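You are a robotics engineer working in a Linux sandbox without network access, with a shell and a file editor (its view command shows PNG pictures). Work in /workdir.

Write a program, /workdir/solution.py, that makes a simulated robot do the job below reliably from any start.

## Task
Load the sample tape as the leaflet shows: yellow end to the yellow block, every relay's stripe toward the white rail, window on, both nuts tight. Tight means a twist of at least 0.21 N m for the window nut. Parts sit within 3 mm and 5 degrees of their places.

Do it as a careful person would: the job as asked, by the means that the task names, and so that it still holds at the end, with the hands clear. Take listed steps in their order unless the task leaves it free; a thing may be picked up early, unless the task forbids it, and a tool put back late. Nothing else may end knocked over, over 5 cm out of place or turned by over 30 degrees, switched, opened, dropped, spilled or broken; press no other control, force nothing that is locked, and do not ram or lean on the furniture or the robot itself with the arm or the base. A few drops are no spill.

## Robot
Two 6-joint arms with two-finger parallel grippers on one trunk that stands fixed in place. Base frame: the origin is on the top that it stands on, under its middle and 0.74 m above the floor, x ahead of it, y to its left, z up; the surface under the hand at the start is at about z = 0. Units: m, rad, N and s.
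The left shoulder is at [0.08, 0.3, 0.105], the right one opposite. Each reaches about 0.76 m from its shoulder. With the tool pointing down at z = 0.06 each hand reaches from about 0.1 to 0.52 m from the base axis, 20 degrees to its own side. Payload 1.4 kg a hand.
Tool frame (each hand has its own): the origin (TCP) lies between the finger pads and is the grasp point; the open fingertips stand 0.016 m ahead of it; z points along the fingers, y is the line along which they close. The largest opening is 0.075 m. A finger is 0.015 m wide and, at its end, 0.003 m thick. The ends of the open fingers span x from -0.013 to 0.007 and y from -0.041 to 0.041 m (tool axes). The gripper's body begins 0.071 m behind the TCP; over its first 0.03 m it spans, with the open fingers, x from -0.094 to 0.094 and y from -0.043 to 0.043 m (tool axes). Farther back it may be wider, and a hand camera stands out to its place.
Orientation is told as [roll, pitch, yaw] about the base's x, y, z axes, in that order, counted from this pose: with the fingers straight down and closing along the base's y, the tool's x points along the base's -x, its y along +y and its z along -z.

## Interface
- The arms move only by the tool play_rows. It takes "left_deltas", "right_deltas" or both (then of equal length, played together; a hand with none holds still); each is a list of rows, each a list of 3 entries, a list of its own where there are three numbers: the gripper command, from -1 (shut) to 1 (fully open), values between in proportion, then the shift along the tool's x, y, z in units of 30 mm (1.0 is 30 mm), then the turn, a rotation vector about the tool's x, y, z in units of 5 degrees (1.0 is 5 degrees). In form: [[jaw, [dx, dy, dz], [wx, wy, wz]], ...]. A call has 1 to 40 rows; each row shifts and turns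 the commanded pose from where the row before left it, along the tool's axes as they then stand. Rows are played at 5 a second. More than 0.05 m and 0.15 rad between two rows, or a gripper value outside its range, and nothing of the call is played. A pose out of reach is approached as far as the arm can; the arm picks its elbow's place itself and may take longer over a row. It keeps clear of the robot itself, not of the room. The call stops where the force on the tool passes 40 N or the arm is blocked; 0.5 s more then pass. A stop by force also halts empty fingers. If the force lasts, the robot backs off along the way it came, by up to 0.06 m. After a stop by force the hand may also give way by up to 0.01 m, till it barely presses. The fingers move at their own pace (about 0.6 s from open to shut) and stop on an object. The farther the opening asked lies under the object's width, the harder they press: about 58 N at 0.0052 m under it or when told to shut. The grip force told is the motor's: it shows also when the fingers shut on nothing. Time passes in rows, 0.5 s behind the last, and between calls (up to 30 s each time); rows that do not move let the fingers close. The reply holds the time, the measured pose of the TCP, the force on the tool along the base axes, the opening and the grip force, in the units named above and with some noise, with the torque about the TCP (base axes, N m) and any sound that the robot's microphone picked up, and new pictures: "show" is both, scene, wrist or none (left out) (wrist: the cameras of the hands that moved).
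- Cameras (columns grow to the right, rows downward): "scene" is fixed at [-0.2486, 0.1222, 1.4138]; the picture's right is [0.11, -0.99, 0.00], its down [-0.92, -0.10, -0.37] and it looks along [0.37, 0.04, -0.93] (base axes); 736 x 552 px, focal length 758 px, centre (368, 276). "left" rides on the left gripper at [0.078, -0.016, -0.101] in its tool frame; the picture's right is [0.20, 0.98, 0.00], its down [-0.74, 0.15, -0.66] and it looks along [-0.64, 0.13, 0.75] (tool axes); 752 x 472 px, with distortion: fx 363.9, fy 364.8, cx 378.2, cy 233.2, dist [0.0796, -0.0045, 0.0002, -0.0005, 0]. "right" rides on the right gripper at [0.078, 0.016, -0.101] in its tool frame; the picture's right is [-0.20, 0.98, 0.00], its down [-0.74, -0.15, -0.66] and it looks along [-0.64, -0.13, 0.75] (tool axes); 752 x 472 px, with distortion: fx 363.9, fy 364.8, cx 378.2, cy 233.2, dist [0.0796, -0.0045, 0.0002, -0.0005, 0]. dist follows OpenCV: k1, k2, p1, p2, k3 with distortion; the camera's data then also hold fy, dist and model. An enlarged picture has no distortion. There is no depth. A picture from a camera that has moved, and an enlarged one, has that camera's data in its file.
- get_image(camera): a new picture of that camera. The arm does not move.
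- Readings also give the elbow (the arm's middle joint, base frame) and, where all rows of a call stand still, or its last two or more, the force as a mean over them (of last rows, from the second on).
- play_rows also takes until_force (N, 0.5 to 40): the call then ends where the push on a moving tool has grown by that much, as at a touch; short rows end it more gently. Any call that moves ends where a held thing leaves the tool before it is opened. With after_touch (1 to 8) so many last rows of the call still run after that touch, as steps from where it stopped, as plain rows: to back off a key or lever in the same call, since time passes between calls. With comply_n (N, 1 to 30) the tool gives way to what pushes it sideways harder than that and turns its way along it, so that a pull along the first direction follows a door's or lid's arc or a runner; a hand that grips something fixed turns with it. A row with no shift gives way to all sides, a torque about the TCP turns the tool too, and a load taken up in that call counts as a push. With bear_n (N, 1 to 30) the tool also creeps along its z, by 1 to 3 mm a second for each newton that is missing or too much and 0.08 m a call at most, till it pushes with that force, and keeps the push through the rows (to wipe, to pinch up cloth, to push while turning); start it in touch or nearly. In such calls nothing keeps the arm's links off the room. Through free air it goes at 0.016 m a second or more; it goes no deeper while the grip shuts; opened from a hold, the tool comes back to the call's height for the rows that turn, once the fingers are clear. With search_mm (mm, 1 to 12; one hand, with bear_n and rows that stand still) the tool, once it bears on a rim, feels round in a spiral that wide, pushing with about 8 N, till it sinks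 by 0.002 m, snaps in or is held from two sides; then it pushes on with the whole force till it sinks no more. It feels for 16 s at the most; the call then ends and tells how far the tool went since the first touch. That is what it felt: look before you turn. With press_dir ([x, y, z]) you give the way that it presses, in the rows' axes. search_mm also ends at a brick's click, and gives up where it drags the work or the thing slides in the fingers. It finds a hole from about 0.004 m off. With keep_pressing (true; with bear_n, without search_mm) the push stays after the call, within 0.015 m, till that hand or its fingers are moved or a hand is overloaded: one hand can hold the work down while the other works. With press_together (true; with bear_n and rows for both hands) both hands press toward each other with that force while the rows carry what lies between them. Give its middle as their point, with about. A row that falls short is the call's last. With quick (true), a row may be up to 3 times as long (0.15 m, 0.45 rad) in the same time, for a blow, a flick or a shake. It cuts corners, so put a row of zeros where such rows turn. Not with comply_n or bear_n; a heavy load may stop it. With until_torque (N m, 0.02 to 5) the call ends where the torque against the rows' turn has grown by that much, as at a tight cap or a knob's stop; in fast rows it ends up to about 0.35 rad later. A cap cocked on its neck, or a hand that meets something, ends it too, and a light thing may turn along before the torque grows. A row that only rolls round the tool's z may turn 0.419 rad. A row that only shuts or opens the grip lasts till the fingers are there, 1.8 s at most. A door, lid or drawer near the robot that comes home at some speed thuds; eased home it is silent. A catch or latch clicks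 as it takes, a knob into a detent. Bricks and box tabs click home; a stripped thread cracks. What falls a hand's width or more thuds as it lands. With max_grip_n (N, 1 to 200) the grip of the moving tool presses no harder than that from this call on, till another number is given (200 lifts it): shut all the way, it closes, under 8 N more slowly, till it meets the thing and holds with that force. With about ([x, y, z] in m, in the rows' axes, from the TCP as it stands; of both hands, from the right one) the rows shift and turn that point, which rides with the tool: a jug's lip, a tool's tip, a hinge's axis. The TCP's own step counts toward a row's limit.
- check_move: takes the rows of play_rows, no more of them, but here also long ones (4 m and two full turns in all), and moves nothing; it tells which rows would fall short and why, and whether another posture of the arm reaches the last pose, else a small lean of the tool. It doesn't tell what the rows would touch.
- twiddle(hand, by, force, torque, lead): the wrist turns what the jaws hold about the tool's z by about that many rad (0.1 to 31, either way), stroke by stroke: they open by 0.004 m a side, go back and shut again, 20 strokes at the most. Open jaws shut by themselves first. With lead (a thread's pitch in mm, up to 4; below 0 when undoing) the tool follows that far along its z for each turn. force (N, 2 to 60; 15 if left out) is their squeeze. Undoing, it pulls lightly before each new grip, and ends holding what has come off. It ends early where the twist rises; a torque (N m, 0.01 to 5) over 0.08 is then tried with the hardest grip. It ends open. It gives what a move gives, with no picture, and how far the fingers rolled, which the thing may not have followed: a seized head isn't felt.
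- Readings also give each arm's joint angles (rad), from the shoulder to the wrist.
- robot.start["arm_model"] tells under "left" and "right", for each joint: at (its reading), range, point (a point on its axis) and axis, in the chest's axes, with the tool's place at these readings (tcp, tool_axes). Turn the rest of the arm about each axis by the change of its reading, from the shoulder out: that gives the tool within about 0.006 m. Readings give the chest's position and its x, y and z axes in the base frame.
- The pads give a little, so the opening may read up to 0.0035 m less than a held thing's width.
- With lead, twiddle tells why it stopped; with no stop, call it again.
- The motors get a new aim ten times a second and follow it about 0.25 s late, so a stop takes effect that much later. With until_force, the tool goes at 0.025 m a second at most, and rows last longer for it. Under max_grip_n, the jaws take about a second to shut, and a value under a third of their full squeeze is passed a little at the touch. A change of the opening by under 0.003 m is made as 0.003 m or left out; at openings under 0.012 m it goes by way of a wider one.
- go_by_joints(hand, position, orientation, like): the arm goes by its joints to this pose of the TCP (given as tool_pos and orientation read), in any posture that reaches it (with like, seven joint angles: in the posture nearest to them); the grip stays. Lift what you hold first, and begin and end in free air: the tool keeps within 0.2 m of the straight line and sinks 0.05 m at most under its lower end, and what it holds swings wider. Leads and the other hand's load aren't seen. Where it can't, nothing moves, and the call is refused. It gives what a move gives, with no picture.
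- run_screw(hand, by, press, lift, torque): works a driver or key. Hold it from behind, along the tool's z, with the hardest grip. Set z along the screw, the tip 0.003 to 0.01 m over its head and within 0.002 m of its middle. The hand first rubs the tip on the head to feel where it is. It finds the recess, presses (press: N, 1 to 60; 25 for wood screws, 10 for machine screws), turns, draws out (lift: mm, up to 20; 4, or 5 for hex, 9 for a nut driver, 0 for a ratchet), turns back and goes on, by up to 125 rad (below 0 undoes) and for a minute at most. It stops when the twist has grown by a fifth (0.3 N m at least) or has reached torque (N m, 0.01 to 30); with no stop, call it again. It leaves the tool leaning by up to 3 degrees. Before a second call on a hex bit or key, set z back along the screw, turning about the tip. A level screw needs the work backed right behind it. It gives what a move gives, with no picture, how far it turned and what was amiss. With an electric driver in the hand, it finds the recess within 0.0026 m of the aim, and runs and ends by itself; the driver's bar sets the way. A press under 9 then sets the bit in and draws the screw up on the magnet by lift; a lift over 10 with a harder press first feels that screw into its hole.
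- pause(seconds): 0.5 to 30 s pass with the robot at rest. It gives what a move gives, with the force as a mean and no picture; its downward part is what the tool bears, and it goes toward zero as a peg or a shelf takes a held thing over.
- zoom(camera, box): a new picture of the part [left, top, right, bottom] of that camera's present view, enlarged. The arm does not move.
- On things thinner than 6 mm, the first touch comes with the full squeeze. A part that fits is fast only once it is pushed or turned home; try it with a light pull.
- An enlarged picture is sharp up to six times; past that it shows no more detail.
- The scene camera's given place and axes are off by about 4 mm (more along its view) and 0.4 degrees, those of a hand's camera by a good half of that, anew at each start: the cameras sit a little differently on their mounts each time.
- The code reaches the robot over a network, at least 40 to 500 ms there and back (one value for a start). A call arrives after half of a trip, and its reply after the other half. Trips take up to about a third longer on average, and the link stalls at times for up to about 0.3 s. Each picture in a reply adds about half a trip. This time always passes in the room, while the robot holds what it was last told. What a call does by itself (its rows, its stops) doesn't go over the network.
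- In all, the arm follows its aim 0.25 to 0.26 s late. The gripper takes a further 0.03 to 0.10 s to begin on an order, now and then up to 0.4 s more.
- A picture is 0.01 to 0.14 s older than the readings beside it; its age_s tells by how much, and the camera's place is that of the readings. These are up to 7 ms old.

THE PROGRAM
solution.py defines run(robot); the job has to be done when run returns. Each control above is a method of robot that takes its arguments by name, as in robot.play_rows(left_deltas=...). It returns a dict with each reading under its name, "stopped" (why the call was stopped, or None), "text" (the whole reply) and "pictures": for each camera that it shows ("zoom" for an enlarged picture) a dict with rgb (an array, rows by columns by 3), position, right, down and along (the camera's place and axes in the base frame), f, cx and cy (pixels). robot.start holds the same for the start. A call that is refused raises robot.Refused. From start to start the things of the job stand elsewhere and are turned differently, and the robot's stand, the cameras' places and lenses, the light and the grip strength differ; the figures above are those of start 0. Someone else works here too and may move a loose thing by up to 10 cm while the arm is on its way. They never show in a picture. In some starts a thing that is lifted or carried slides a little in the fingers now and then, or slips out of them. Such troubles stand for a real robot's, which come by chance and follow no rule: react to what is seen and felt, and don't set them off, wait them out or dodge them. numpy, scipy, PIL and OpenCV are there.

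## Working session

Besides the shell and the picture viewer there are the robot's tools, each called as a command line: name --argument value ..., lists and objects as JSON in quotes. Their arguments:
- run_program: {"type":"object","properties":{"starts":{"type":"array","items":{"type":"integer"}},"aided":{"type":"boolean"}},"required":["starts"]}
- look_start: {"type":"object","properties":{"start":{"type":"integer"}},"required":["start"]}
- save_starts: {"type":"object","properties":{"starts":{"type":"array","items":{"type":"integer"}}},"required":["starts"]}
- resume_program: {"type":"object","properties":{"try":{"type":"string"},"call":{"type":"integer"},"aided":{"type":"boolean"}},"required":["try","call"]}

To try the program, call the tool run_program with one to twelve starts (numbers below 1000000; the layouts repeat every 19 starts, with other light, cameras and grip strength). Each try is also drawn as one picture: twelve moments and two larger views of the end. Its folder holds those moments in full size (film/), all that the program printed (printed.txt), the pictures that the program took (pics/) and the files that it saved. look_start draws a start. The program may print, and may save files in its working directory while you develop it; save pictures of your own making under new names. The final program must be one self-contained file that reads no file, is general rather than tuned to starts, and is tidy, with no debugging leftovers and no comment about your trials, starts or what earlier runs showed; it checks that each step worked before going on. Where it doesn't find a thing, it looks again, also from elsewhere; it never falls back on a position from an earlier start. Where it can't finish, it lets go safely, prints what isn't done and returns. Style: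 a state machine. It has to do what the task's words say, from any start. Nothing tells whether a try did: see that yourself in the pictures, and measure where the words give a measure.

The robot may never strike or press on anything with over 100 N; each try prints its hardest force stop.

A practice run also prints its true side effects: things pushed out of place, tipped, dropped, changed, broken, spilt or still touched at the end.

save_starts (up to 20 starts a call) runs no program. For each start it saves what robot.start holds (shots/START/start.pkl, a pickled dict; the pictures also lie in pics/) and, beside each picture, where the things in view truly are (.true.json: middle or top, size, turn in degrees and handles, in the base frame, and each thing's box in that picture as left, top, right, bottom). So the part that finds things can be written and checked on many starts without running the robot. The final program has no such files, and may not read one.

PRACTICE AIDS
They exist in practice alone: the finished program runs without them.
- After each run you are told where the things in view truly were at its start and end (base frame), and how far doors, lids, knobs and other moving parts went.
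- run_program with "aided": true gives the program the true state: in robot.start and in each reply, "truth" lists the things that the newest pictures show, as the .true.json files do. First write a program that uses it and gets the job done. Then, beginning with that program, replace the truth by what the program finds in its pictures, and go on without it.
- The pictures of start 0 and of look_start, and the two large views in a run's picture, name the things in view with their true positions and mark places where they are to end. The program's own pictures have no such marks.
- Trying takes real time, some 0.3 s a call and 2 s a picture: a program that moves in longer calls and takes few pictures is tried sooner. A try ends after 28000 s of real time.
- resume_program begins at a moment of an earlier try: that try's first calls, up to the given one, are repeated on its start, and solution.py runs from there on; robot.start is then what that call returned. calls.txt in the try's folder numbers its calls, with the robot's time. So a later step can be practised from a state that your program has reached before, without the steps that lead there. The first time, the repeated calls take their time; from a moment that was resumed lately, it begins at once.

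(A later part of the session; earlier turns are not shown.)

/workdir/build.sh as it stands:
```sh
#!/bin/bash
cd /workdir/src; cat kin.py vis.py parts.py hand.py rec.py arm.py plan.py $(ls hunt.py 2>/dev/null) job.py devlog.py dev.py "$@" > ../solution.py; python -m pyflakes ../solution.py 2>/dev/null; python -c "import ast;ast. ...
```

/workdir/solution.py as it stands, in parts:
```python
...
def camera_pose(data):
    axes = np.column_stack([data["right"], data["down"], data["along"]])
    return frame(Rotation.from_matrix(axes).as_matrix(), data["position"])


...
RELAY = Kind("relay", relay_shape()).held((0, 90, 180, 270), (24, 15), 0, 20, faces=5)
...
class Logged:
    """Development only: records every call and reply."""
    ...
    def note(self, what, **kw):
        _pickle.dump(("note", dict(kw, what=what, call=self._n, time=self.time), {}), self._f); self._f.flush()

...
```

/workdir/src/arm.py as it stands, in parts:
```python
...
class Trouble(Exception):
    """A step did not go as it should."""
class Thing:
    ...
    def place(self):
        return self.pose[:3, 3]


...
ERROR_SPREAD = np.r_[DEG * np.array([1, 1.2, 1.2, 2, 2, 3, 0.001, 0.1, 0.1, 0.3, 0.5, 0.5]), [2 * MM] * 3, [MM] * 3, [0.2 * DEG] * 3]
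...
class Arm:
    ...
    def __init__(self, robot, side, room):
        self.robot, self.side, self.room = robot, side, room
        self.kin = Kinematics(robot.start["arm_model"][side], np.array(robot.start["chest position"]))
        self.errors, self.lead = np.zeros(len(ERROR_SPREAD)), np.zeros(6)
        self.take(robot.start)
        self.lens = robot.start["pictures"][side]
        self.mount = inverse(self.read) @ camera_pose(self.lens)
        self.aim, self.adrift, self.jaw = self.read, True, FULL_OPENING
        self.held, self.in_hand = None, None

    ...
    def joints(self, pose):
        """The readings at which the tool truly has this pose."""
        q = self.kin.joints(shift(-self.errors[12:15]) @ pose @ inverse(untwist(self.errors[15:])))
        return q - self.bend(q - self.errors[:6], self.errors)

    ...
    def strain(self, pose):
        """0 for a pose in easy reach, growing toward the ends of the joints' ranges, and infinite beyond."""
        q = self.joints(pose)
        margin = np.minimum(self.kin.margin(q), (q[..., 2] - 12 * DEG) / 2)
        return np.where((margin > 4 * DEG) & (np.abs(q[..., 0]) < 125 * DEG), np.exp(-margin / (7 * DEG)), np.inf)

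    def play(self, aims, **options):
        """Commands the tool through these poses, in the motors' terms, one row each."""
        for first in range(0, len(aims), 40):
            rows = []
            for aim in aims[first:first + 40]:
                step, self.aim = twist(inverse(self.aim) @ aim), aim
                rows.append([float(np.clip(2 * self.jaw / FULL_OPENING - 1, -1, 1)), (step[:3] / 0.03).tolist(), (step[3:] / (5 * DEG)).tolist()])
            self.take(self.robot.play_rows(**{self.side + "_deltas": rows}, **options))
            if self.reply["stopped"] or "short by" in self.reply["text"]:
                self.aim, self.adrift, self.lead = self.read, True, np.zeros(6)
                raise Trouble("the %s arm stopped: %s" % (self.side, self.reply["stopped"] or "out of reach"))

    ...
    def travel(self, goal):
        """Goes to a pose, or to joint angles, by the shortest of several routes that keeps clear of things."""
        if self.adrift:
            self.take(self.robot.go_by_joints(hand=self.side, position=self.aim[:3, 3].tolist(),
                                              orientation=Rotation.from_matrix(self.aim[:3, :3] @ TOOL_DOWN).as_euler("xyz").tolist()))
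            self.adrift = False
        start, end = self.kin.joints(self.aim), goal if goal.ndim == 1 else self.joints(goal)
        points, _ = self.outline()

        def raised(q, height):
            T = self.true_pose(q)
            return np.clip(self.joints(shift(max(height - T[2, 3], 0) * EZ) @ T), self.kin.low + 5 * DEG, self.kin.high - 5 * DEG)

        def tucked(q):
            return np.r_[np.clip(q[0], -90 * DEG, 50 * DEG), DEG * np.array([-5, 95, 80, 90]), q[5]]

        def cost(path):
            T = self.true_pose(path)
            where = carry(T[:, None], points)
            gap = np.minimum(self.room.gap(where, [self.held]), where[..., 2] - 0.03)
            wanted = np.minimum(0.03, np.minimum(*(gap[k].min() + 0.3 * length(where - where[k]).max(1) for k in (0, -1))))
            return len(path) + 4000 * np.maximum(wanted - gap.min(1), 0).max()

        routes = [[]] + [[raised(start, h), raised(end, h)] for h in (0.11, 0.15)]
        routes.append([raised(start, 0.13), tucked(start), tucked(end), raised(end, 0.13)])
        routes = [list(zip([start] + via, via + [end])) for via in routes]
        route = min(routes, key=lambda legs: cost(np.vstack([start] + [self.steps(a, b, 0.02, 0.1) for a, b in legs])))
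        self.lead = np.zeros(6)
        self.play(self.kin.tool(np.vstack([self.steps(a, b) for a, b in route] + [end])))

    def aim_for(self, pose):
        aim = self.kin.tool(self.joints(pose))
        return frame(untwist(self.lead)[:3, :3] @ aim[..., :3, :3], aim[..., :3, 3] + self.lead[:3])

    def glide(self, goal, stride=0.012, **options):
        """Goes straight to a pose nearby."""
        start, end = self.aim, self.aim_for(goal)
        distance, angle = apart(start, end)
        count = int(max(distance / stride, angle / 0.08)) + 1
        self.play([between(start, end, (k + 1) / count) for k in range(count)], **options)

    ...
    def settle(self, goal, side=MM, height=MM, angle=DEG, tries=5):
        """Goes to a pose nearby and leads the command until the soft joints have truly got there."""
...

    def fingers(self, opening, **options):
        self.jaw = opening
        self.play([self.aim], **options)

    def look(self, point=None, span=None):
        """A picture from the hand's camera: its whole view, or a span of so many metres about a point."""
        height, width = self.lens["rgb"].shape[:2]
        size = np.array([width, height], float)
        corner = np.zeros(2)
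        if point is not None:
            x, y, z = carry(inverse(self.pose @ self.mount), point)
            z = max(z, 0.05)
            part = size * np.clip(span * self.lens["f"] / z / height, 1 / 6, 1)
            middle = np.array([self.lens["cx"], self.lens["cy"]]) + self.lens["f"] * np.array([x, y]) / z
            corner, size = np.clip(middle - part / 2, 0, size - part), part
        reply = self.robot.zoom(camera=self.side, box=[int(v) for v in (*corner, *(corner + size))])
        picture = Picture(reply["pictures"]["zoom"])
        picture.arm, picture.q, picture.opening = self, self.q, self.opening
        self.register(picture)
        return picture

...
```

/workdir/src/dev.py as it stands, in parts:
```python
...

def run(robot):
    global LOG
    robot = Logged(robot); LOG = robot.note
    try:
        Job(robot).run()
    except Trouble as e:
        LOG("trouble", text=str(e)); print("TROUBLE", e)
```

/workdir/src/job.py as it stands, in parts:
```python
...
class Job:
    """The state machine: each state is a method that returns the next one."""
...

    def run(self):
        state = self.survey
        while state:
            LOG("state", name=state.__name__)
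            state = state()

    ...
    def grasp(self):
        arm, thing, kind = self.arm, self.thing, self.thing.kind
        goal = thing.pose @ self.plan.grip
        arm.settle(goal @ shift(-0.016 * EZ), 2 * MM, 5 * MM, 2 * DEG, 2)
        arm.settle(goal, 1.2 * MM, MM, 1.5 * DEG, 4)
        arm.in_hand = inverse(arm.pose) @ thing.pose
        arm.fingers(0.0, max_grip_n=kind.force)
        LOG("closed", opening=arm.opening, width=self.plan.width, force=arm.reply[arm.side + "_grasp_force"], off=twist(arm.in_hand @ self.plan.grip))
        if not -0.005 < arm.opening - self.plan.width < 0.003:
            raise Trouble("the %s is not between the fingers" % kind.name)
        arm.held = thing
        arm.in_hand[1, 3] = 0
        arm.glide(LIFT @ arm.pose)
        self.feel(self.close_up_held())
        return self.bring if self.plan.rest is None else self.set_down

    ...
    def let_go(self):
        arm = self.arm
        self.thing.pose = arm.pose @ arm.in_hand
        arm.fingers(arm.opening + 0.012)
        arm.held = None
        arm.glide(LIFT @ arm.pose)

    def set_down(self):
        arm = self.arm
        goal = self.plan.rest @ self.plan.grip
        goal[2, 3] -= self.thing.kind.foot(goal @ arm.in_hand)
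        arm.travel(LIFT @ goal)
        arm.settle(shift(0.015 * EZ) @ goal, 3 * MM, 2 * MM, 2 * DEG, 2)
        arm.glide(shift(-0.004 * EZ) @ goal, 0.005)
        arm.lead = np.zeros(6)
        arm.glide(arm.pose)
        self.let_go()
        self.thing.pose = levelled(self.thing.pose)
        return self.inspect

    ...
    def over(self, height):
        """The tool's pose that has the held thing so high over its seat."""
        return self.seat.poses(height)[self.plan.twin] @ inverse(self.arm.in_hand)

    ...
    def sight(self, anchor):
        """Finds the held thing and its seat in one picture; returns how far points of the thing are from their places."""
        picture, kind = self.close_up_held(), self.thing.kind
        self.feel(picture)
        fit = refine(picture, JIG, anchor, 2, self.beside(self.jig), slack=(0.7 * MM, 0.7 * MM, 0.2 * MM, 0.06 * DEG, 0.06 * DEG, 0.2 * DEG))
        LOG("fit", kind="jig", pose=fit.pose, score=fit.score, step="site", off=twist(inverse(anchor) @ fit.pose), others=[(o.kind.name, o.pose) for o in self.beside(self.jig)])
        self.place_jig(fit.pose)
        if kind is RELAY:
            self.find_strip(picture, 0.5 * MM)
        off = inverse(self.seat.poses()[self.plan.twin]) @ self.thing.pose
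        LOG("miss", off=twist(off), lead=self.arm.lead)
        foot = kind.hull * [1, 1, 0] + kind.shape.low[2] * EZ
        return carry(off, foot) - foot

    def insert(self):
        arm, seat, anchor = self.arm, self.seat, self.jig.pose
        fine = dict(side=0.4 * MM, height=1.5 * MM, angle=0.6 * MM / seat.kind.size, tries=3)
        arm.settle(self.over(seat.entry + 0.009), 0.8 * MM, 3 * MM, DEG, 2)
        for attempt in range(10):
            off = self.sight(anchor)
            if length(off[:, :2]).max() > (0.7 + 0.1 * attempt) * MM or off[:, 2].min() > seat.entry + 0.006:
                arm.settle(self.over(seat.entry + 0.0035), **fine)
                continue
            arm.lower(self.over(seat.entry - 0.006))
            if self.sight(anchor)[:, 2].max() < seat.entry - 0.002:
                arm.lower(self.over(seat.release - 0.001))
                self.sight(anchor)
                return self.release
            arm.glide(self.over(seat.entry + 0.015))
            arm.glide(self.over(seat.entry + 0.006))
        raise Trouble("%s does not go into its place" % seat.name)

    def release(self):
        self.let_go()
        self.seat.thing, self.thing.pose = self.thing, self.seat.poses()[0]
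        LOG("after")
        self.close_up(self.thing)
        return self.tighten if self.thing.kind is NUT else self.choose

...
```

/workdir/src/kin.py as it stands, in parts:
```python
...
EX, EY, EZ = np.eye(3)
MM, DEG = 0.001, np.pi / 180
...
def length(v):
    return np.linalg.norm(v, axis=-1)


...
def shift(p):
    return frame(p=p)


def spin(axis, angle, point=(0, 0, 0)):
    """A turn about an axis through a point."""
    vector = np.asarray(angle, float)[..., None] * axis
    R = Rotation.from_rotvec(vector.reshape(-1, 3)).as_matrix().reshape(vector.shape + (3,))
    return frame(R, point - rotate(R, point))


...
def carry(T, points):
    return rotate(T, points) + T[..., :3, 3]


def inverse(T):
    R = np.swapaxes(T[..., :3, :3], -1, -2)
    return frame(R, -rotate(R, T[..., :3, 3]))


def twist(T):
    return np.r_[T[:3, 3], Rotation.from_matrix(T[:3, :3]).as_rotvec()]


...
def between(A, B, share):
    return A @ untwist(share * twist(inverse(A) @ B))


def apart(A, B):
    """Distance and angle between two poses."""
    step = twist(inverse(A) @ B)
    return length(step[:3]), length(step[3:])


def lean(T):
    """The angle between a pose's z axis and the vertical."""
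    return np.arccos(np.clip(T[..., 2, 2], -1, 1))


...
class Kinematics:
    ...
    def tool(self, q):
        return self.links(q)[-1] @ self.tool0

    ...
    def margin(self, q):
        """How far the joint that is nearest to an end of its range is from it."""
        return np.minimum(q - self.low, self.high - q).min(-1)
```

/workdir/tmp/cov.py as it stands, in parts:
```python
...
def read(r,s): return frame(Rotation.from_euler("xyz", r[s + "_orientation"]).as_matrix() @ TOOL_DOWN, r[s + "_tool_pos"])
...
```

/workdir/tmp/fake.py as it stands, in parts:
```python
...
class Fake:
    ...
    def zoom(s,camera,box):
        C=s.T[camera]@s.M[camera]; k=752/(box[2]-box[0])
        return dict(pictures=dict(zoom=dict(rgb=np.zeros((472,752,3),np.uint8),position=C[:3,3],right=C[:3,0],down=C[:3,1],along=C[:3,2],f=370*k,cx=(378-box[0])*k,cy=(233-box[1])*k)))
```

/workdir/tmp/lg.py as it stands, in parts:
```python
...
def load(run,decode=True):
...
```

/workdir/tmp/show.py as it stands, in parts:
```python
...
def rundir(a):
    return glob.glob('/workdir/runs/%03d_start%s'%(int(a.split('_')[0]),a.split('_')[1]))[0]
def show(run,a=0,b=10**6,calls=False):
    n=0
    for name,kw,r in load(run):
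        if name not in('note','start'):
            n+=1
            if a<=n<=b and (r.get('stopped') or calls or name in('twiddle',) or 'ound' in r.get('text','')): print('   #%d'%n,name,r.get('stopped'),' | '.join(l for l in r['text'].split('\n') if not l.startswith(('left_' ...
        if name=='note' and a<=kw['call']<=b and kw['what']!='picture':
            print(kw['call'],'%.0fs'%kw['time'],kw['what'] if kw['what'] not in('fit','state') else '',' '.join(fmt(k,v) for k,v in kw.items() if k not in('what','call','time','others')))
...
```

View /workdir/tmp/a.png

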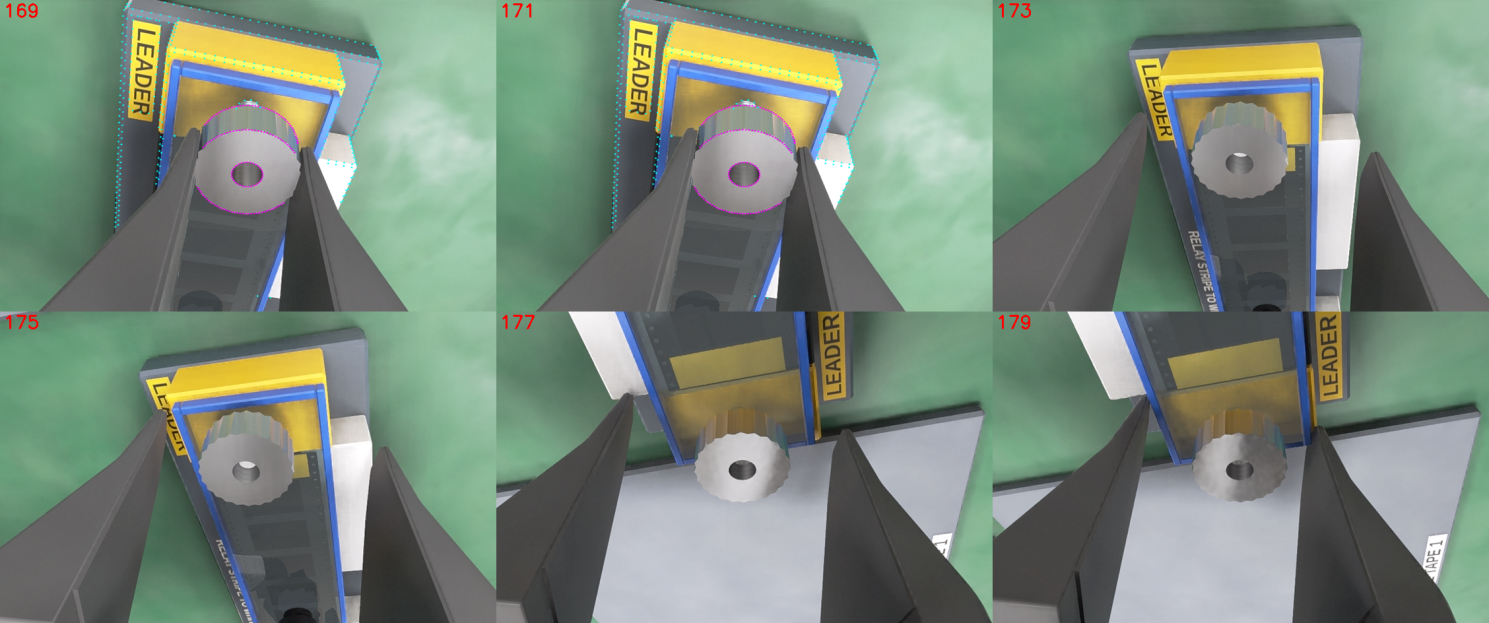

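```bash
cd /workdir/tmp && python show.py 14_0 75 | grep -v ' jig ' | cut -c1-200; cat a11.py
```

```text
75 154s  strip (287 245 38 y-89 t0) score=0.84 held off[-0.5 0.1 -0.2|0.2 0.2 0.0]
75 154s miss off[-0.2 -0.7 21.9|-0.3 0.4 -0.1] lead[-0.4 -0.4 1.7|-0.6 -0.2 0.2]
80 158s  strip (289 245 39 y-89 t1) score=0.82 held off[-0.6 0.1 -0.2|0.2 0.4 -0.0]
80 158s miss off[0.3 1.0 23.7|0.3 -0.4 0.0] lead[0.2 -0.4 1.7|-0.3 -0.7 0.3]
85 161s  strip (287 245 40 y-89 t0) score=0.80 held off[-0.5 0.1 -0.2|0.2 0.4 -0.0]
85 161s miss off[-0.7 -0.8 24.1|0.0 0.1 0.2] lead[-1.0 -0.3 1.7|0.1 0.4 0.3]
90 165s  strip (286 244 38 y-89 t0) score=0.81 held off[-0.5 0.1 -0.2|0.1 0.4 -0.0]
90 165s miss off[0.0 -1.3 22.6|-0.3 -0.1 0.2] lead[1.8 -0.5 1.7|-0.3 -0.2 -0.1]
95 168s  strip (288 245 39 y-89 t0) score=0.83 held off[-0.6 0.1 -0.1|0.2 0.4 -0.0]
95 168s miss off[0.4 0.5 23.0|0.1 -0.1 -0.4] lead[1.2 0.4 1.7|-0.3 -0.3 -0.2]
100 172s  strip (288 245 39 y-89 t0) score=0.82 held off[-0.6 0.1 -0.1|0.2 0.4 -0.1]
100 172s miss off[-0.3 0.3 23.0|0.0 -0.1 -0.1] lead[0.3 -0.1 1.7|-0.3 -0.2 0.2]
102 173s  strip (289 245 34 y-89 t2) score=0.85 held off[-0.7 0.3 -0.9|1.2 0.2 0.1]
102 173s miss off[-0.5 1.4 18.4|1.4 0.1 -0.2] lead[0.3 -0.1 -3.0|-0.3 -0.2 0.2]
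105 176s  strip (291 245 42 y-89 t2) score=0.86 held off[-0.7 0.4 -1.1|2.1 0.3 0.1]
105 176s miss off[-0.4 3.1 25.9|1.9 0.0 -0.0] lead[0.3 -0.1 -3.0|-0.3 -0.2 0.2]
110 179s  strip (288 244 40 y-89 t1) score=0.86 held off[-0.6 0.4 -1.2|2.6 0.4 0.0]
110 179s miss off[0.5 -0.1 23.7|0.4 -0.2 0.1] lead[1.5 0.1 2.7|-0.4 0.0 0.2]
112 181s  strip (292 244 35 y-89 t1) score=0.82 held off[-0.6 0.5 -1.4|2.9 0.5 0.0]
112 181s miss off[0.4 4.1 19.1|1.1 -0.2 0.0] lead[1.5 0.1 -3.0|-0.4 0.0 0.2]
115 183s  strip (291 244 41 y-89 t1) score=0.87 held off[-0.6 0.5 -1.4|3.1 0.4 0.0]
115 183s miss off[0.5 3.6 25.0|1.0 -0.1 0.1] lead[1.5 0.1 -3.0|-0.4 0.0 0.2]
119 186s trouble the strip does not go into its place
from show import *
G=lib('kin','vis','parts','hand','rec','arm'); globals().update(G)
np.set_printoptions(precision=2,suppress=True,linewidth=200)
from ds import R0
def trace(run,side,a,b):
    log=load(rundir(run)); st=log[0][2]
    for c in st['pictures']: st['pictures'][c]=pic(st,c)
    arm=Arm(R0(st),side,Room()); aim=arm.read; n=0
    for name,kw,r in log:
        if name in('note','start'):
            if kw.get('what')=='picture' and a<=n<=b: print(n,'  pic',arm.kin.tool(kw['q'])[:3,3]*1000,' '*22,kw['q']/DEG)
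            continue
        n+=1
        for j,d,w in kw.get(side+'_deltas',[]): aim=aim@untwist(np.r_[np.array(d)*.03,np.array(w)*5*DEG])
        if side+'_tool_pos' in r:
            arm.take(r)
            if a<=n<=b: print(n,'aim',aim[:3,3]*1000,'lag',(arm.read-aim)[:3,3]*1000,'q',arm.q/DEG,'dq',(arm.q-arm.kin.joints(aim))/DEG,np.array(r[side+'_contact_force']))
if __name__=='__main__': trace(sys.argv[1],sys.argv[2],int(sys.argv[3]),int(sys.argv[4]))
```

```bash
cd /workdir/tmp && python a11.py 14_0 left 66 118 | grep -v pic | cut -c1-200
```

```text
67 aim [ 290.91  242.9    75.76] lag [-3.41  0.7  -2.36] q [  1.94  -7.61 123.82  65.35  88.35  95.69] dq [-0.01  0.12  0.41  0.3   0.19 -0.07] [-1.3 -0.1 -1.3]
68 aim [ 293.87  242.28   75.76] lag [-3.77  1.42 -2.76] q [  1.88  -6.89 123.3   65.27  88.34  95.64] dq [-0.2   0.17  0.47  0.32  0.18 -0.25] [-2.7 -1.2 -2.1]
69 aim [ 294.62  241.61   75.76] lag [-4.42  1.39 -2.56] q [  2.06  -6.96 123.31  65.22  88.35  95.7 ] dq [-0.17 -0.07  0.63  0.29  0.19 -0.34] [-0.5 -0.8 -0.6]
71 aim [ 294.21  241.54   70.32] lag [ 1.09  0.56  1.78] q [  2.25  -6.99 123.59  63.64  88.36  95.87] dq [ 0.01 -0.21 -0.27  0.09  0.23 -0.12] [ 0.   1.4  0.7]
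72 aim [ 290.24  242.27   68.77] lag [ 0.96  0.33 -0.67] q [  2.19  -6.94 124.47  63.52  88.4   95.79] dq [ 0.23  0.36 -0.24 -0.04  0.45 -0.04] [ 1.   0.4  0.5]
73 aim [ 289.72  242.5    70.62] lag [ 0.38  0.4  -1.92] q [  2.05  -7.37 124.72  63.57  88.29  95.82] dq [ 0.31  0.49 -0.08 -0.11  0.57  0.08] [ 0.8  0.3  0.6]
74 aim [ 290.14  242.47   71.98] lag [-0.04  0.53 -3.28] q [  2.03  -7.37 124.72  63.57  88.29  95.8 ] dq [ 0.38  0.68  0.04 -0.18  0.71  0.17] [ 0.4  0.5 -0.4]
76 aim [ 290.19  242.66   72.  ] lag [ 0.11  0.14 -2.2 ] q [  1.72  -7.49 124.67  63.6   87.8   95.37] dq [ 0.28  0.64 -0.13 -0.04  0.45 -0.12] [ 0.4  0.4  0.1]
77 aim [ 290.51  242.87   72.  ] lag [-0.01  0.43 -2.2 ] q [  1.59  -7.5  124.67  63.59  87.8   95.47] dq [ 0.15  0.79 -0.24  0.13  0.36 -0.17] [ 1.2 -0.5  0.9]
78 aim [ 290.51  242.87   72.  ] lag [-0.11  0.53 -2.4 ] q [  1.58  -7.62 124.82  63.45  87.81  95.46] dq [ 0.07  0.85 -0.23  0.14  0.29 -0.19] [ 0.9  0.1  0.3]
79 aim [ 290.75  242.58   72.  ] lag [ 0.75  0.52 -1.4 ] q [  1.63  -7.83 124.78  63.25  87.8   95.42] dq [-0.    0.66 -0.28  0.02  0.2  -0.3 ] [ 1.1 -1.1 -0.7]
81 aim [ 290.73  242.64   72.04] lag [ 0.67 -0.04 -0.64] q [  1.81  -8.08 124.79  63.26  87.87  95.44] dq [ 0.01  0.4  -0.2  -0.05  0.02 -0.4 ] [ 1.9 -0.8  0.4]
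82 aim [ 290.14  243.1    72.04] lag [ 1.16 -0.1  -0.94] q [  1.87  -8.   124.75  63.35  88.09  95.67] dq [ 0.    0.18  0.07 -0.46 -0.01 -0.36] [-0.5  0.1  0.1]
83 aim [ 289.62  243.22   72.04] lag [ 1.18  0.38 -1.04] q [  1.72  -8.03 124.79  63.45  88.08  95.62] dq [-0.17 -0.09  0.34 -0.73 -0.08 -0.4 ] [ 0.   0.8 -0.2]
84 aim [ 289.52  242.82   72.04] lag [-0.02  0.48 -1.14] q [  1.95  -8.03 124.78  63.77  88.28  95.85] dq [-0.09 -0.38  0.58 -0.68  0.05 -0.22] [-0.7  1.1 -0.3]
86 aim [ 289.18  242.36   72.  ] lag [ 0.12  0.94 -1.1 ] q [  1.95  -8.08 124.82  63.78  88.28  95.85] dq [-0.21 -0.32  0.52 -0.62  0.04 -0.25] [-1.2  0.8 -0.2]
87 aim [ 290.04  241.81   72.  ] lag [-0.94  0.59 -2.5 ] q [  2.19  -7.64 124.76  63.79  88.29  95.96] dq [-0.03 -0.12  0.65 -0.56  0.15 -0.01] [-0.5  0.9  0.3]
88 aim [ 291.05  242.02   72.  ] lag [-1.85  0.48 -2.7 ] q [  2.16  -7.61 124.78  63.74  88.29  95.93] dq [ 0.09 -0.02  0.59 -0.27  0.27  0.19] [-0.9  0.1 -0.9]
89 aim [ 291.98  242.14   72.  ] lag [-2.38  0.66 -2.5 ] q [  1.93  -7.67 124.83  63.62  88.08  95.81] dq [-0.02  0.    0.54 -0.04  0.17  0.27] [-0.9  0.1 -0.5]
91 aim [ 292.37  242.32   72.02] lag [-2.57  0.68 -2.52] q [  1.88  -7.63 124.8   63.62  88.08  95.76] dq [-0.02 -0.    0.55 -0.01  0.18  0.24] [ 0.1 -0.7 -0.8]
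92 aim [ 293.15  242.18   72.02] lag [-1.65 -0.08 -2.32] q [  2.2   -7.63 124.72  63.24  88.24  95.87] dq [ 0.23  0.03  0.45 -0.14  0.27  0.43] [-1.3  0.4  0.1]
93 aim [ 292.48  242.82   72.02] lag [-0.98 -0.42 -2.32] q [  2.12  -7.63 124.73  63.25  88.24  95.8 ] dq [ 0.36  0.08  0.4  -0.26  0.34  0.53] [ 0.6 -0.3 -0.6]
94 aim [ 291.81  243.22   72.02] lag [-0.71 -0.22 -2.12] q [  1.85  -7.63 124.71  63.32  88.07  95.23] dq [ 0.22  0.13  0.34 -0.3   0.23  0.07] [ 0.1 -0.6 -0.2]
96 aim [ 291.74  243.7    72.08] lag [-0.54 -0.7  -2.18] q [  1.85  -7.61 124.69  63.31  88.07  95.23] dq [ 0.36  0.14  0.33 -0.36  0.26  0.14] [-0.2 -0.8  0.1]
97 aim [ 291.27  243.99   72.08] lag [-0.37 -0.19 -2.18] q [  1.64  -7.63 124.71  63.43  88.05  95.31] dq [ 0.19  0.2   0.29 -0.36  0.2  -0.08] [-0.5  0.2 -0.9]
98 aim [ 291.06  243.6    72.08] lag [-0.16  0.2  -2.08] q [  1.64  -7.63 124.69  63.45  88.05  95.31] dq [ 0.09  0.24  0.24 -0.34  0.2  -0.18] [ 0.   0.8  0.2]
99 aim [ 290.85  243.2    72.08] lag [-0.05 -0.   -2.18] q [  1.79  -7.63 124.71  63.43  88.05  95.35] dq [ 0.14  0.3   0.21 -0.37  0.2  -0.25] [-0.3  0.1 -1.2]
101 aim [ 290.7   242.71   57.86] lag [ 0.6   0.39  6.64] q [  1.84  -7.6  125.95  61.76  88.09  95.47] dq [ 0.05 -0.51 -1.17  1.41  0.22 -0.18] [ 0.   0.4  6.5]
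103 aim [ 290.75  242.52   78.17] lag [-0.85  0.68 -3.27] q [  1.84  -7.46 123.4   65.27  88.1   95.54] dq [ 0.18 -0.19  0.83 -0.83  0.49 -0.11] [-1.4  0.1 -0.9]
104 aim [ 290.79  242.52   69.14] lag [ 2.41  0.78  2.76] q [  1.75  -7.24 123.91  63.83  88.05  95.53] dq [ 0.1  -0.43 -0.36 -0.11  0.45 -0.11] [-1.4  0.4  0.6]
106 aim [ 291.25  242.67   66.49] lag [ 0.85  0.53  0.31] q [  1.72  -5.74 123.82  63.98  87.96  95.45] dq [ 0.09 -0.04 -0.1  -0.11  0.33 -0.15] [ 0.   0.6 -0.1]
107 aim [ 290.37  242.34   68.77] lag [ 0.03  0.06 -1.77] q [  1.86  -5.79 123.84  64.39  87.85  95.74] dq [ 0.17 -0.08  0.42 -0.57  0.27  0.  ] [-0.9  0.3 -0.6]
108 aim [ 290.91  242.67   70.89] lag [-1.71 -0.17 -2.99] q [  1.91  -5.89 123.7   64.86  87.94  95.79] dq [ 0.31 -0.18  0.79 -0.59  0.35  0.13] [-1.5  1.4 -0.6]
109 aim [ 292.46  242.89   72.24] lag [-1.66 -0.39 -2.64] q [  1.79  -5.81 123.26  65.03  87.79  95.72] dq [ 0.28 -0.23  0.77 -0.55  0.24  0.21] [-1.7  0.2 -1.1]
111 aim [ 292.5   243.03   56.82] lag [ 1.8  -0.03  7.98] q [  1.71  -5.14 123.76  63.48  87.89  95.72] dq [ 0.2  -0.95 -1.11  1.17  0.29  0.22] [ 0.   0.4  6.8]
113 aim [ 292.    243.2    77.72] lag [-2.1  -0.4  -5.12] q [  1.76  -5.15 121.99  66.74  87.85  95.72] dq [ 0.26  0.1   1.07 -0.87  0.21  0.08] [-1.1 -0.2 -1.4]
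114 aim [ 292.04  243.21   68.69] lag [ 2.16 -0.51  2.01] q [  1.75  -5.12 122.37  65.24  87.85  95.75] dq [ 0.26 -0.35 -0.23 -0.22  0.21  0.11] [ 1.  -1.   0.4]
116 aim [ 292.49  243.06   66.18] lag [ 0.91 -0.16  1.22] q [  1.74  -4.48 122.57  65.09  87.89  95.77] dq [ 0.28 -0.19 -0.2   0.05  0.34  0.27] [-0.2 -1.   0.3]
117 aim [ 290.51  243.16   67.69] lag [ 2.09 -0.06 -0.69] q [  1.69  -4.52 122.72  65.11  87.88  95.72] dq [ 0.23  0.01  0.06 -0.56  0.32  0.37] [ 1.3 -0.5  0.3]
118 aim [ 289.22  243.08   69.53] lag [ 0.48  0.12 -2.23] q [  1.69  -4.6  122.74  65.74  87.9   95.48] dq [ 0.19  0.15  0.32 -0.54  0.31  0.23] [ 0.   0.  -0.3]
```

```bash
cd /workdir && cp -r src old/src_ctx3 2>/dev/null; python - <<'E'
s=open('src/arm.py').read()
a=s.index("    def aim_for(self, pose):"); b=s.index("    def fingers(self")
s=s[:a]+'''    def glide(self, goal, stride=0.012, lead=np.zeros(4), **options):
        """Goes straight to a pose nearby. The command may lead it by a shift and a yaw."""
        start, end = self.aim, self.kin.tool(self.joints(goal))
        end = shift(lead[:3]) @ spin(EZ, lead[3], end[:3, 3]) @ end
        distance, angle = apart(start, end)
        count = int(max(distance / stride, angle / 0.08)) + 1
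        self.play([between(start, end, (k + 1) / count) for k in range(count)], **options)

    def lag(self):
        """The shift and the yaw by which the soft joints trail their command, up to what makes a light push."""
        most = np.array([9 * MM, 9 * MM, 9 * MM, 1.5 * DEG])
        return np.clip(offset(self.read, self.aim), -most * [1, 1, 0.65, 1], most)

    def follow(self, goal):
        """Goes to a pose nearby, on the assumption that the tool will trail its command as it does now."""
        self.glide(goal, 0.005, self.lag())

    def miss(self, goal):
        return offset(self.pose, goal)

'''+s[b:]
s=s.replace("self.errors, self.lead = np.zeros(len(ERROR_SPREAD)), np.zeros(6)","self.errors = np.zeros(len(ERROR_SPREAD))")
s=s.replace("self.aim, self.adrift, self.lead = self.read, True, np.zeros(6)","self.aim, self.adrift = self.read, True")
s=s.replace("        self.lead = np.zeros(6)\n        self.play(self.kin.tool(np.vstack","        self.play(self.kin.tool(np.vstack")
s=s.replace('''        self.lens = robot.start["pictures"][side]
        self.mount = inverse(self.read) @ camera_pose(self.lens)
''','''        lens = robot.start["pictures"][side]
        self.view, self.centre, self.f = np.array(lens["rgb"].shape[1::-1], float), np.array([lens["cx"], lens["cy"]]), lens["f"]
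        self.mount = inverse(self.read) @ camera_pose(lens)
''')
a=s.index('        height, width = self.lens["rgb"].shape[:2]'); b=s.index('        reply = self.robot.zoom(')
s=s[:a]+'''        corner, size = np.zeros(2), self.view
        if point is not None:
            local = carry(inverse(self.pose @ self.mount), point)
            scale = self.f / max(local[2], 0.05)
            size = self.view * np.clip(span * scale / self.view[1], 1 / 6, 1)
            corner = np.clip(self.centre + scale * local[:2] - size / 2, 0, self.view - size)
'''+s[b:]
s=s.replace('''        margin = np.minimum(self.kin.margin(q), (q[..., 2] - 12 * DEG) / 2)
        return np.where((margin > 4 * DEG) & (np.abs(q[..., 0]) < 125 * DEG), np.exp(-margin / (7 * DEG)), np.inf)''','''        margin = np.minimum(self.kin.margin(q), (q[..., 2] - 12 * DEG) / 2)
        wrist = carry(pose, carry(inverse(self.kin.tool0), self.kin.wrist0))
        aloof = length((wrist - self.kin.base * [1, -1, 0])[..., :2]) > 0.22
        return np.where((margin > 4 * DEG) & (np.abs(q[..., 0]) < 125 * DEG) & aloof, np.exp(-margin / (7 * DEG)), np.inf)''')
open('src/arm.py','w').write(s)
s=open('src/kin.py').read()
s=s.replace('''def lean(T):''','''def offset(A, B):
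    """The shift and the turn about the vertical from one pose to another."""
    return np.r_[B[:3, 3] - A[:3, 3], twist(B @ inverse(A))[5]]


def lean(T):''')
open('src/kin.py','w').write(s)

s=open('src/job.py').read()
a=s.index("        arm.settle(goal @ shift(-0.016 * EZ)"); b=s.index("        arm.in_hand = inverse(arm.pose) @ thing.pose")
s=s[:a]+'''        arm.glide(goal @ shift(-0.018 * EZ))
        for back in (0.009, 0.003, 0, 0, 0):
            arm.follow(goal @ shift(-back * EZ))
            LOG("step", off=np.r_[arm.miss(goal)[:3], 0, 0, arm.miss(goal)[3]])
            if not back and length(arm.miss(goal)[:2]) < 1.5 * MM and arm.miss(goal)[2] > -MM:
                break
'''+s[b:]
a=s.index("        arm.settle(shift(0.015 * EZ) @ goal"); b=s.index("        self.let_go()\n        self.thing.pose = levelled")
s=s[:a]+'''        arm.glide(shift(0.012 * EZ) @ goal)
        arm.follow(shift(0.003 * EZ) @ goal)
        arm.follow(shift(-0.003 * EZ) @ goal)
'''+s[b:]
s=s.replace('LOG("miss", off=twist(off), lead=self.arm.lead)','LOG("miss", off=twist(off))')
a=s.index("    def insert(self):"); b=s.index("    def release(self):")
s=s[:a]+'''    def descend(self, start, end):
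        """Lowers the held thing from one height over the rim of its seat to another, in short steps that also mend
        its place. Joints that keep their direction keep their lag, so it never goes up on the way."""
        arm, seat = self.arm, self.seat
        for _ in range(12):
            miss = arm.miss(self.over(seat.entry))
            height, aside = -miss[2], length(miss[:2]) + abs(miss[3]) * seat.kind.size / 2
            LOG("step", off=np.r_[miss[:3], 0, 0, miss[3]], lead=np.r_[arm.lag()[:3], 0, 0, arm.lag()[3]])
            if height < end + MM:
                return True
            stride = 0.5 * MM if aside > MM and abs(height) < 3 * MM else max(2 * MM, abs(height) / 2)
            arm.follow(self.over(seat.entry + max(height - stride, end)))
        return False

    def insert(self):
        arm, seat, anchor = self.arm, self.seat, self.jig.pose
        for attempt in range(5):
            arm.glide(self.over(seat.entry + 0.022))
            arm.glide(self.over(seat.entry + 0.012))
            self.descend(0.012, 0.005)
            self.sight(anchor)
            self.descend(0.005, -0.004)
            if self.sight(anchor)[:, 2].max() < seat.entry - 0.002:
                arm.follow(self.over(seat.release))
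                self.sight(anchor)
                return self.release
        raise Trouble("%s does not go into its place" % seat.name)

'''+s[b:]
open('src/job.py','w').write(s)

s=open('src/dev.py').read()
s=s[:s.index("def run(robot):")]+'''import io as _io, base64 as _b64, zlib as _zlib
def snapshot(job):
    names = {id(v): k for k, v in globals().items() if isinstance(v, (type, Kind))}
    names.update({id(v.shape): k + ".shape" for k, v in globals().items() if isinstance(v, Kind)})
    names[id(job.robot)] = "robot"
    for arm in job.arms: names[id(arm.reply)] = "{}"
    class P(_pickle.Pickler):
        def persistent_id(self, o): return names.get(id(o))
    f = _io.BytesIO(); P(f).dump(job); return _b64.b64encode(_zlib.compress(f.getvalue())).decode()

def restore(text, robot):
    class U(_pickle.Unpickler):
        def persistent_load(self, name): return eval(name, globals(), dict(robot=robot))
    return U(_io.BytesIO(_zlib.decompress(_b64.b64decode(text)))).load()

RESUME = None
def run(robot):
    global LOG
    robot = Logged(robot)
    job = restore(RESUME[1], robot) if RESUME else None
    def LOG(what, **kw):
        robot.note(what, **kw)
        if what == "state": robot.note("snapshot", name=kw["name"], text=snapshot(job))
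    try:
        if RESUME: job.run(getattr(job, RESUME[0]))
        else:
            job = Job(robot); job.run(job.survey)
    except Trouble as e:
        LOG("trouble", text=str(e)); print("TROUBLE", e)
'''
open('src/dev.py','w').write(s)
s=open('src/job.py').read()
s=s.replace('''    def run(self):
        state = self.survey
''','''    def run(self, state):
''')
open('src/job.py','w').write(s)
s=open('tmp/show.py').read()
s=s.replace("kw['what']!='picture':","kw['what'] not in ('picture','snapshot'):")
open('tmp/show.py','w').write(s)
E
cat > tmp/resume.py <<'E'
"""python tmp/resume.py RUN_START CALL STATE [newstate] : appends the snapshot taken at that state to solution.py"""
from show import *
run=rundir(sys.argv[1])
for name,kw,r in load(run):
    if name=='note' and kw['what']=='snapshot' and kw['call']==int(sys.argv[2]) and kw['name']==sys.argv[3]:
        open('/workdir/solution.py','a').write('\nRESUME = (%r, %r)\n'%(sys.argv[-1],kw['text'])); print('ok',run); break
else: print('none')
E
cat > src/x2.py <<'E'
Job.survey = true_survey; Job.search = true_search
WANTED = lambda s: s.kind is not RELAY or s.name in ("relay 1", "relay 4", "relay 8")
def tighten(self):
    LOG("stop"); return None
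Job.tighten = tighten
E
./build.sh x2.py
```

```text
(no output)
```

run_program --starts '[0,12,2,10]' --aided true

```text
start 0: the program ran to its end; ended at 354 s after 262 calls; force stops 0; side effects: none; picture: runs/015_start0/film.png
truly, at the start (base frame, m): tape jig middle [0.289, 0.244, 0.029], turned -88.0 degrees; carrier strip middle [0.194, 0.507, 0.017], turned -171.0 degrees; relay middle [0.452, 0.246, 0.009], turned 6.0 degrees; relay middle [0.462, 0.1, 0.009], turned 103.0 degrees; relay middle [0.409, -0.258, 0.009], turned -9.0 degrees; relay middle [0.297, -0.176, 0.017], turned -4.0 degrees; relay middle [0.224, 0.07, 0.014], turned -2.0 degrees; relay middle [0.363, -0.042, 0.017], turned -94.0 degrees; relay middle [0.365, -0.108, 0.017], turned -166.0 degrees; relay middle [0.471, -0.015, 0.017], turned 173.0 degrees; jig window middle [0.261, 0.612, 0.021], turned 7.0 degrees; window nut middle [0.464, 0.193, 0.009], turned 117.0 degrees; window nut middle [0.291, -0.296, 0.009], turned -154.0 degrees; leaflet middle [0.607, 0.222, 0.133], turned -91.0 degrees; relay kit board middle [0.354, -0.075, 0.004], turned -88.0 degrees; window kit board middle [0.351, 0.543, 0.004], turned -88.0 degrees
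truly, at the end (base frame, m): tape jig middle [0.289, 0.244, 0.029], turned -88.0 degrees; carrier strip middle [0.289, 0.244, 0.027], turned -88.0 degrees; relay middle [0.286, 0.328, 0.027], turned -88.0 degrees; relay middle [0.289, 0.256, 0.027], turned -89.0 degrees; relay middle [0.409, -0.258, 0.009], turned -9.0 degrees; relay middle [0.297, -0.176, 0.017], turned -4.0 degrees; relay middle [0.292, 0.161, 0.027], turned -88.0 degrees; relay middle [0.363, -0.042, 0.017], turned -94.0 degrees; relay middle [0.365, -0.108, 0.017], turned -166.0 degrees; relay middle [0.471, -0.015, 0.017], turned 173.0 degrees; jig window middle [0.29, 0.244, 0.05], turned -88.0 degrees; window nut middle [0.286, 0.366, 0.059], turned -153.0 degrees; window nut middle [0.291, -0.296, 0.009], turned -154.0 degrees; window kit board middle [0.351, 0.543, 0.004], turned -88.0 degrees; leaflet middle [0.607, 0.222, 0.133], turned -91.0 degrees; relay kit board middle [0.354, -0.075, 0.004], turned -88.0 degrees

start 12: the program ran to its end; ended at 162 s after 83 calls; force stops 0; side effects: w carrier is still touched; picture: runs/015_start12/film.png
truly, at the start (base frame, m): tape jig middle [0.319, 0.144, 0.029], turned -91.0 degrees; carrier strip middle [0.239, 0.466, 0.019], turned -13.0 degrees; relay middle [0.199, 0.018, 0.009], turned 146.0 degrees; relay middle [0.238, -0.133, 0.017], turned -53.0 degrees; relay middle [0.412, -0.315, 0.017], turned -164.0 degrees; relay middle [0.285, -0.279, 0.017], turned -6.0 degrees; relay middle [0.421, 0.016, 0.009], turned 169.0 degrees; relay middle [0.355, -0.147, 0.017], turned -96.0 degrees; relay middle [0.355, -0.213, 0.017], turned -168.0 degrees; relay middle [0.623, -0.185, 0.009], turned 149.0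 degrees; jig window middle [0.434, 0.331, 0.021], turned -85.0 degrees; window nut middle [0.532, -0.169, 0.009], turned -69.0 degrees; window nut middle [0.178, -0.149, 0.009], turned -4.0 degrees; relay kit board middle [0.345, -0.18, 0.004], turned -90.0 degrees; window kit board middle [0.346, 0.448, 0.004], turned -90.0 degrees; leaflet middle [0.598, 0.165, 0.133], turned -87.0 degrees
truly, at the end (base frame, m): tape jig middle [0.319, 0.144, 0.029], turned -91.0 degrees; carrier strip middle [0.315, 0.146, 0.041], turned -91.0 degrees; relay middle [0.199, 0.018, 0.009], turned 146.0 degrees; relay middle [0.238, -0.133, 0.017], turned -53.0 degrees; relay middle [0.412, -0.315, 0.017], turned -164.0 degrees; relay middle [0.285, -0.279, 0.017], turned -6.0 degrees; relay middle [0.421, 0.016, 0.009], turned 169.0 degrees; relay middle [0.355, -0.213, 0.017], turned -168.0 degrees; relay middle [0.623, -0.185, 0.009], turned 149.0 degrees; jig window middle [0.434, 0.331, 0.021], turned -85.0 degrees; window nut middle [0.532, -0.169, 0.009], turned -69.0 degrees; window nut middle [0.178, -0.149, 0.009], turned -4.0 degrees; leaflet middle [0.598, 0.165, 0.133], turned -87.0 degrees; window kit board middle [0.346, 0.448, 0.004], turned -90.0 degrees; relay kit board middle [0.345, -0.18, 0.004], turned -90.0 degrees
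TROUBLE the left arm stopped: stopped in row 4 (left hand): the held thing left the tool; the commanded pose is now the measured one

start 2: the program ran to its end; ended at 562 s after 338 calls; force stops 0; side effects: none; picture: runs/015_start2/film.png
truly, at the start (base frame, m): tape jig middle [0.29, 0.13, 0.029], turned -90.0 degrees; carrier strip middle [0.173, 0.416, 0.011], turned -81.0 degrees; relay middle [0.205, 0.115, 0.009], turned 68.0 degrees; relay middle [0.553, -0.238, 0.009], turned -26.0 degrees; relay middle [0.192, -0.248, 0.008], turned 40.0 degrees; relay middle [0.285, -0.279, 0.017], turned -6.0 degrees; relay middle [0.21, -0.018, 0.008], turned 85.0 degrees; relay middle [0.355, -0.147, 0.017], turned -96.0 degrees; relay middle [0.355, -0.213, 0.017], turned -168.0 degrees; relay middle [0.407, -0.305, 0.017], turned -134.0 degrees; jig window middle [0.389, 0.445, 0.021], turned -87.0 degrees; window nut middle [0.14, -0.135, 0.009], turned -60.0 degrees; window nut middle [0.297, -0.156, 0.017], turned -46.0 degrees; relay kit board middle [0.345, -0.18, 0.004], turned -90.0 degrees; window kit board middle [0.324, 0.465, 0.004], turned -77.0 degrees; leaflet middle [0.596, 0.118, 0.133], turned -90.0 degrees
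truly, at the end (base frame, m): tape jig middle [0.29, 0.13, 0.029], turned -90.0 degrees; carrier strip middle [0.29, 0.129, 0.027], turned -90.0 degrees; relay middle [0.29, 0.213, 0.027], turned -90.0 degrees; relay middle [0.553, -0.238, 0.009], turned -26.0 degrees; relay middle [0.192, -0.248, 0.008], turned 40.0 degrees; relay middle [0.285, -0.279, 0.017], turned -6.0 degrees; relay middle [0.291, 0.141, 0.027], turned -90.0 degrees; relay middle [0.29, 0.045, 0.027], turned -90.0 degrees; relay middle [0.355, -0.213, 0.017], turned -168.0 degrees; relay middle [0.407, -0.305, 0.017], turned -134.0 degrees; jig window middle [0.29, 0.13, 0.05], turned -90.0 degrees; window nut middle [0.29, 0.252, 0.059], turned 121.0 degrees; window nut middle [0.297, -0.156, 0.017], turned -46.0 degrees; window kit board middle [0.324, 0.465, 0.004], turned -77.0 degrees; leaflet middle [0.596, 0.118, 0.133], turned -90.0 degrees; relay kit board middle [0.345, -0.18, 0.004], turned -90.0 degrees

start 10: the program ran to its end; ended at 176 s after 68 calls; force stops 0; side effects: none; picture: runs/015_start10/film.png
truly, at the start (base frame, m): tape jig middle [0.262, -0.129, 0.029], turned -91.0 degrees; carrier strip middle [0.155, 0.073, 0.017], turned 171.0 degrees; relay middle [0.397, -0.266, 0.009], turned -97.0 degrees; relay middle [0.327, -0.548, 0.017], turned -135.0 degrees; relay middle [0.432, -0.336, 0.008], turned -109.0 degrees; relay middle [0.225, -0.531, 0.017], turned -4.0 degrees; relay middle [0.402, -0.133, 0.009], turned -89.0 degrees; relay middle [0.291, -0.397, 0.017], turned -94.0 degrees; relay middle [0.293, -0.463, 0.017], turned -166.0 degrees; relay middle [0.168, -0.62, 0.009], turned -78.0 degrees; jig window middle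 [0.388, 0.26, 0.021], turned -91.0 degrees; window nut middle [0.072, -0.588, 0.009], turned 87.0 degrees; window nut middle [0.142, -0.426, 0.01], turned -147.0 degrees; anti-static t-shirt middle [0.552, 0.323, 0.044], its own corners (two of the hem, then the upper outer ends) [[0.458, 0.314, 0.004], [0.563, 0.342, 0.002], [0.471, 0.193, 0.012], [0.482, 0.382, 0.001]], the middle of its top edge [0.662, 0.29, 0.005], 12% lying open; window kit board middle [0.304, 0.178, 0.004], turned -90.0 degrees; relay kit board middle [0.282, -0.43, 0.004], turned -88.0 degrees
truly, at the end (base frame, m): tape jig middle [0.262, -0.129, 0.029], turned -91.0 degrees; carrier strip middle [0.152, 0.074, 0.017], turned -179.0 degrees; relay middle [0.397, -0.266, 0.009], turned -97.0 degrees; relay middle [0.327, -0.548, 0.017], turned -135.0 degrees; relay middle [0.432, -0.336, 0.008], turned -109.0 degrees; relay middle [0.225, -0.531, 0.017], turned -4.0 degrees; relay middle [0.402, -0.133, 0.009], turned -89.0 degrees; relay middle [0.291, -0.397, 0.017], turned -94.0 degrees; relay middle [0.293, -0.463, 0.017], turned -166.0 degrees; relay middle [0.168, -0.62, 0.009], turned -78.0 degrees; jig window middle [0.388, 0.26, 0.021], turned -91.0 degrees; window nut middle [0.072, -0.588, 0.009], turned 87.0 degrees; window nut middle [0.142, -0.426, 0.01], turned -147.0 degrees; window kit board middle [0.304, 0.178, 0.004], turned -90.0 degrees; anti-static t-shirt middle [0.552, 0.323, 0.044], its own corners (two of the hem, then the upper outer ends) [[0.458, 0.314, 0.004], [0.563, 0.342, 0.002], [0.471, 0.193, 0.012], [0.482, 0.382, 0.001]], the middle of its top edge [0.662, 0.29, 0.005], 12% lying open; shielding bag middle [0.36, 0.67, 0.065]
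truly, parts that move: heat sealer arm turns from 0 (shut) to 22 (open) degrees: -0 at the start, -0 to -0 on the way, -0 at the end
TROUBLE the right arm stopped: stopped in row 5 (right hand): the held thing left the tool; the commanded pose is now the measured one
```

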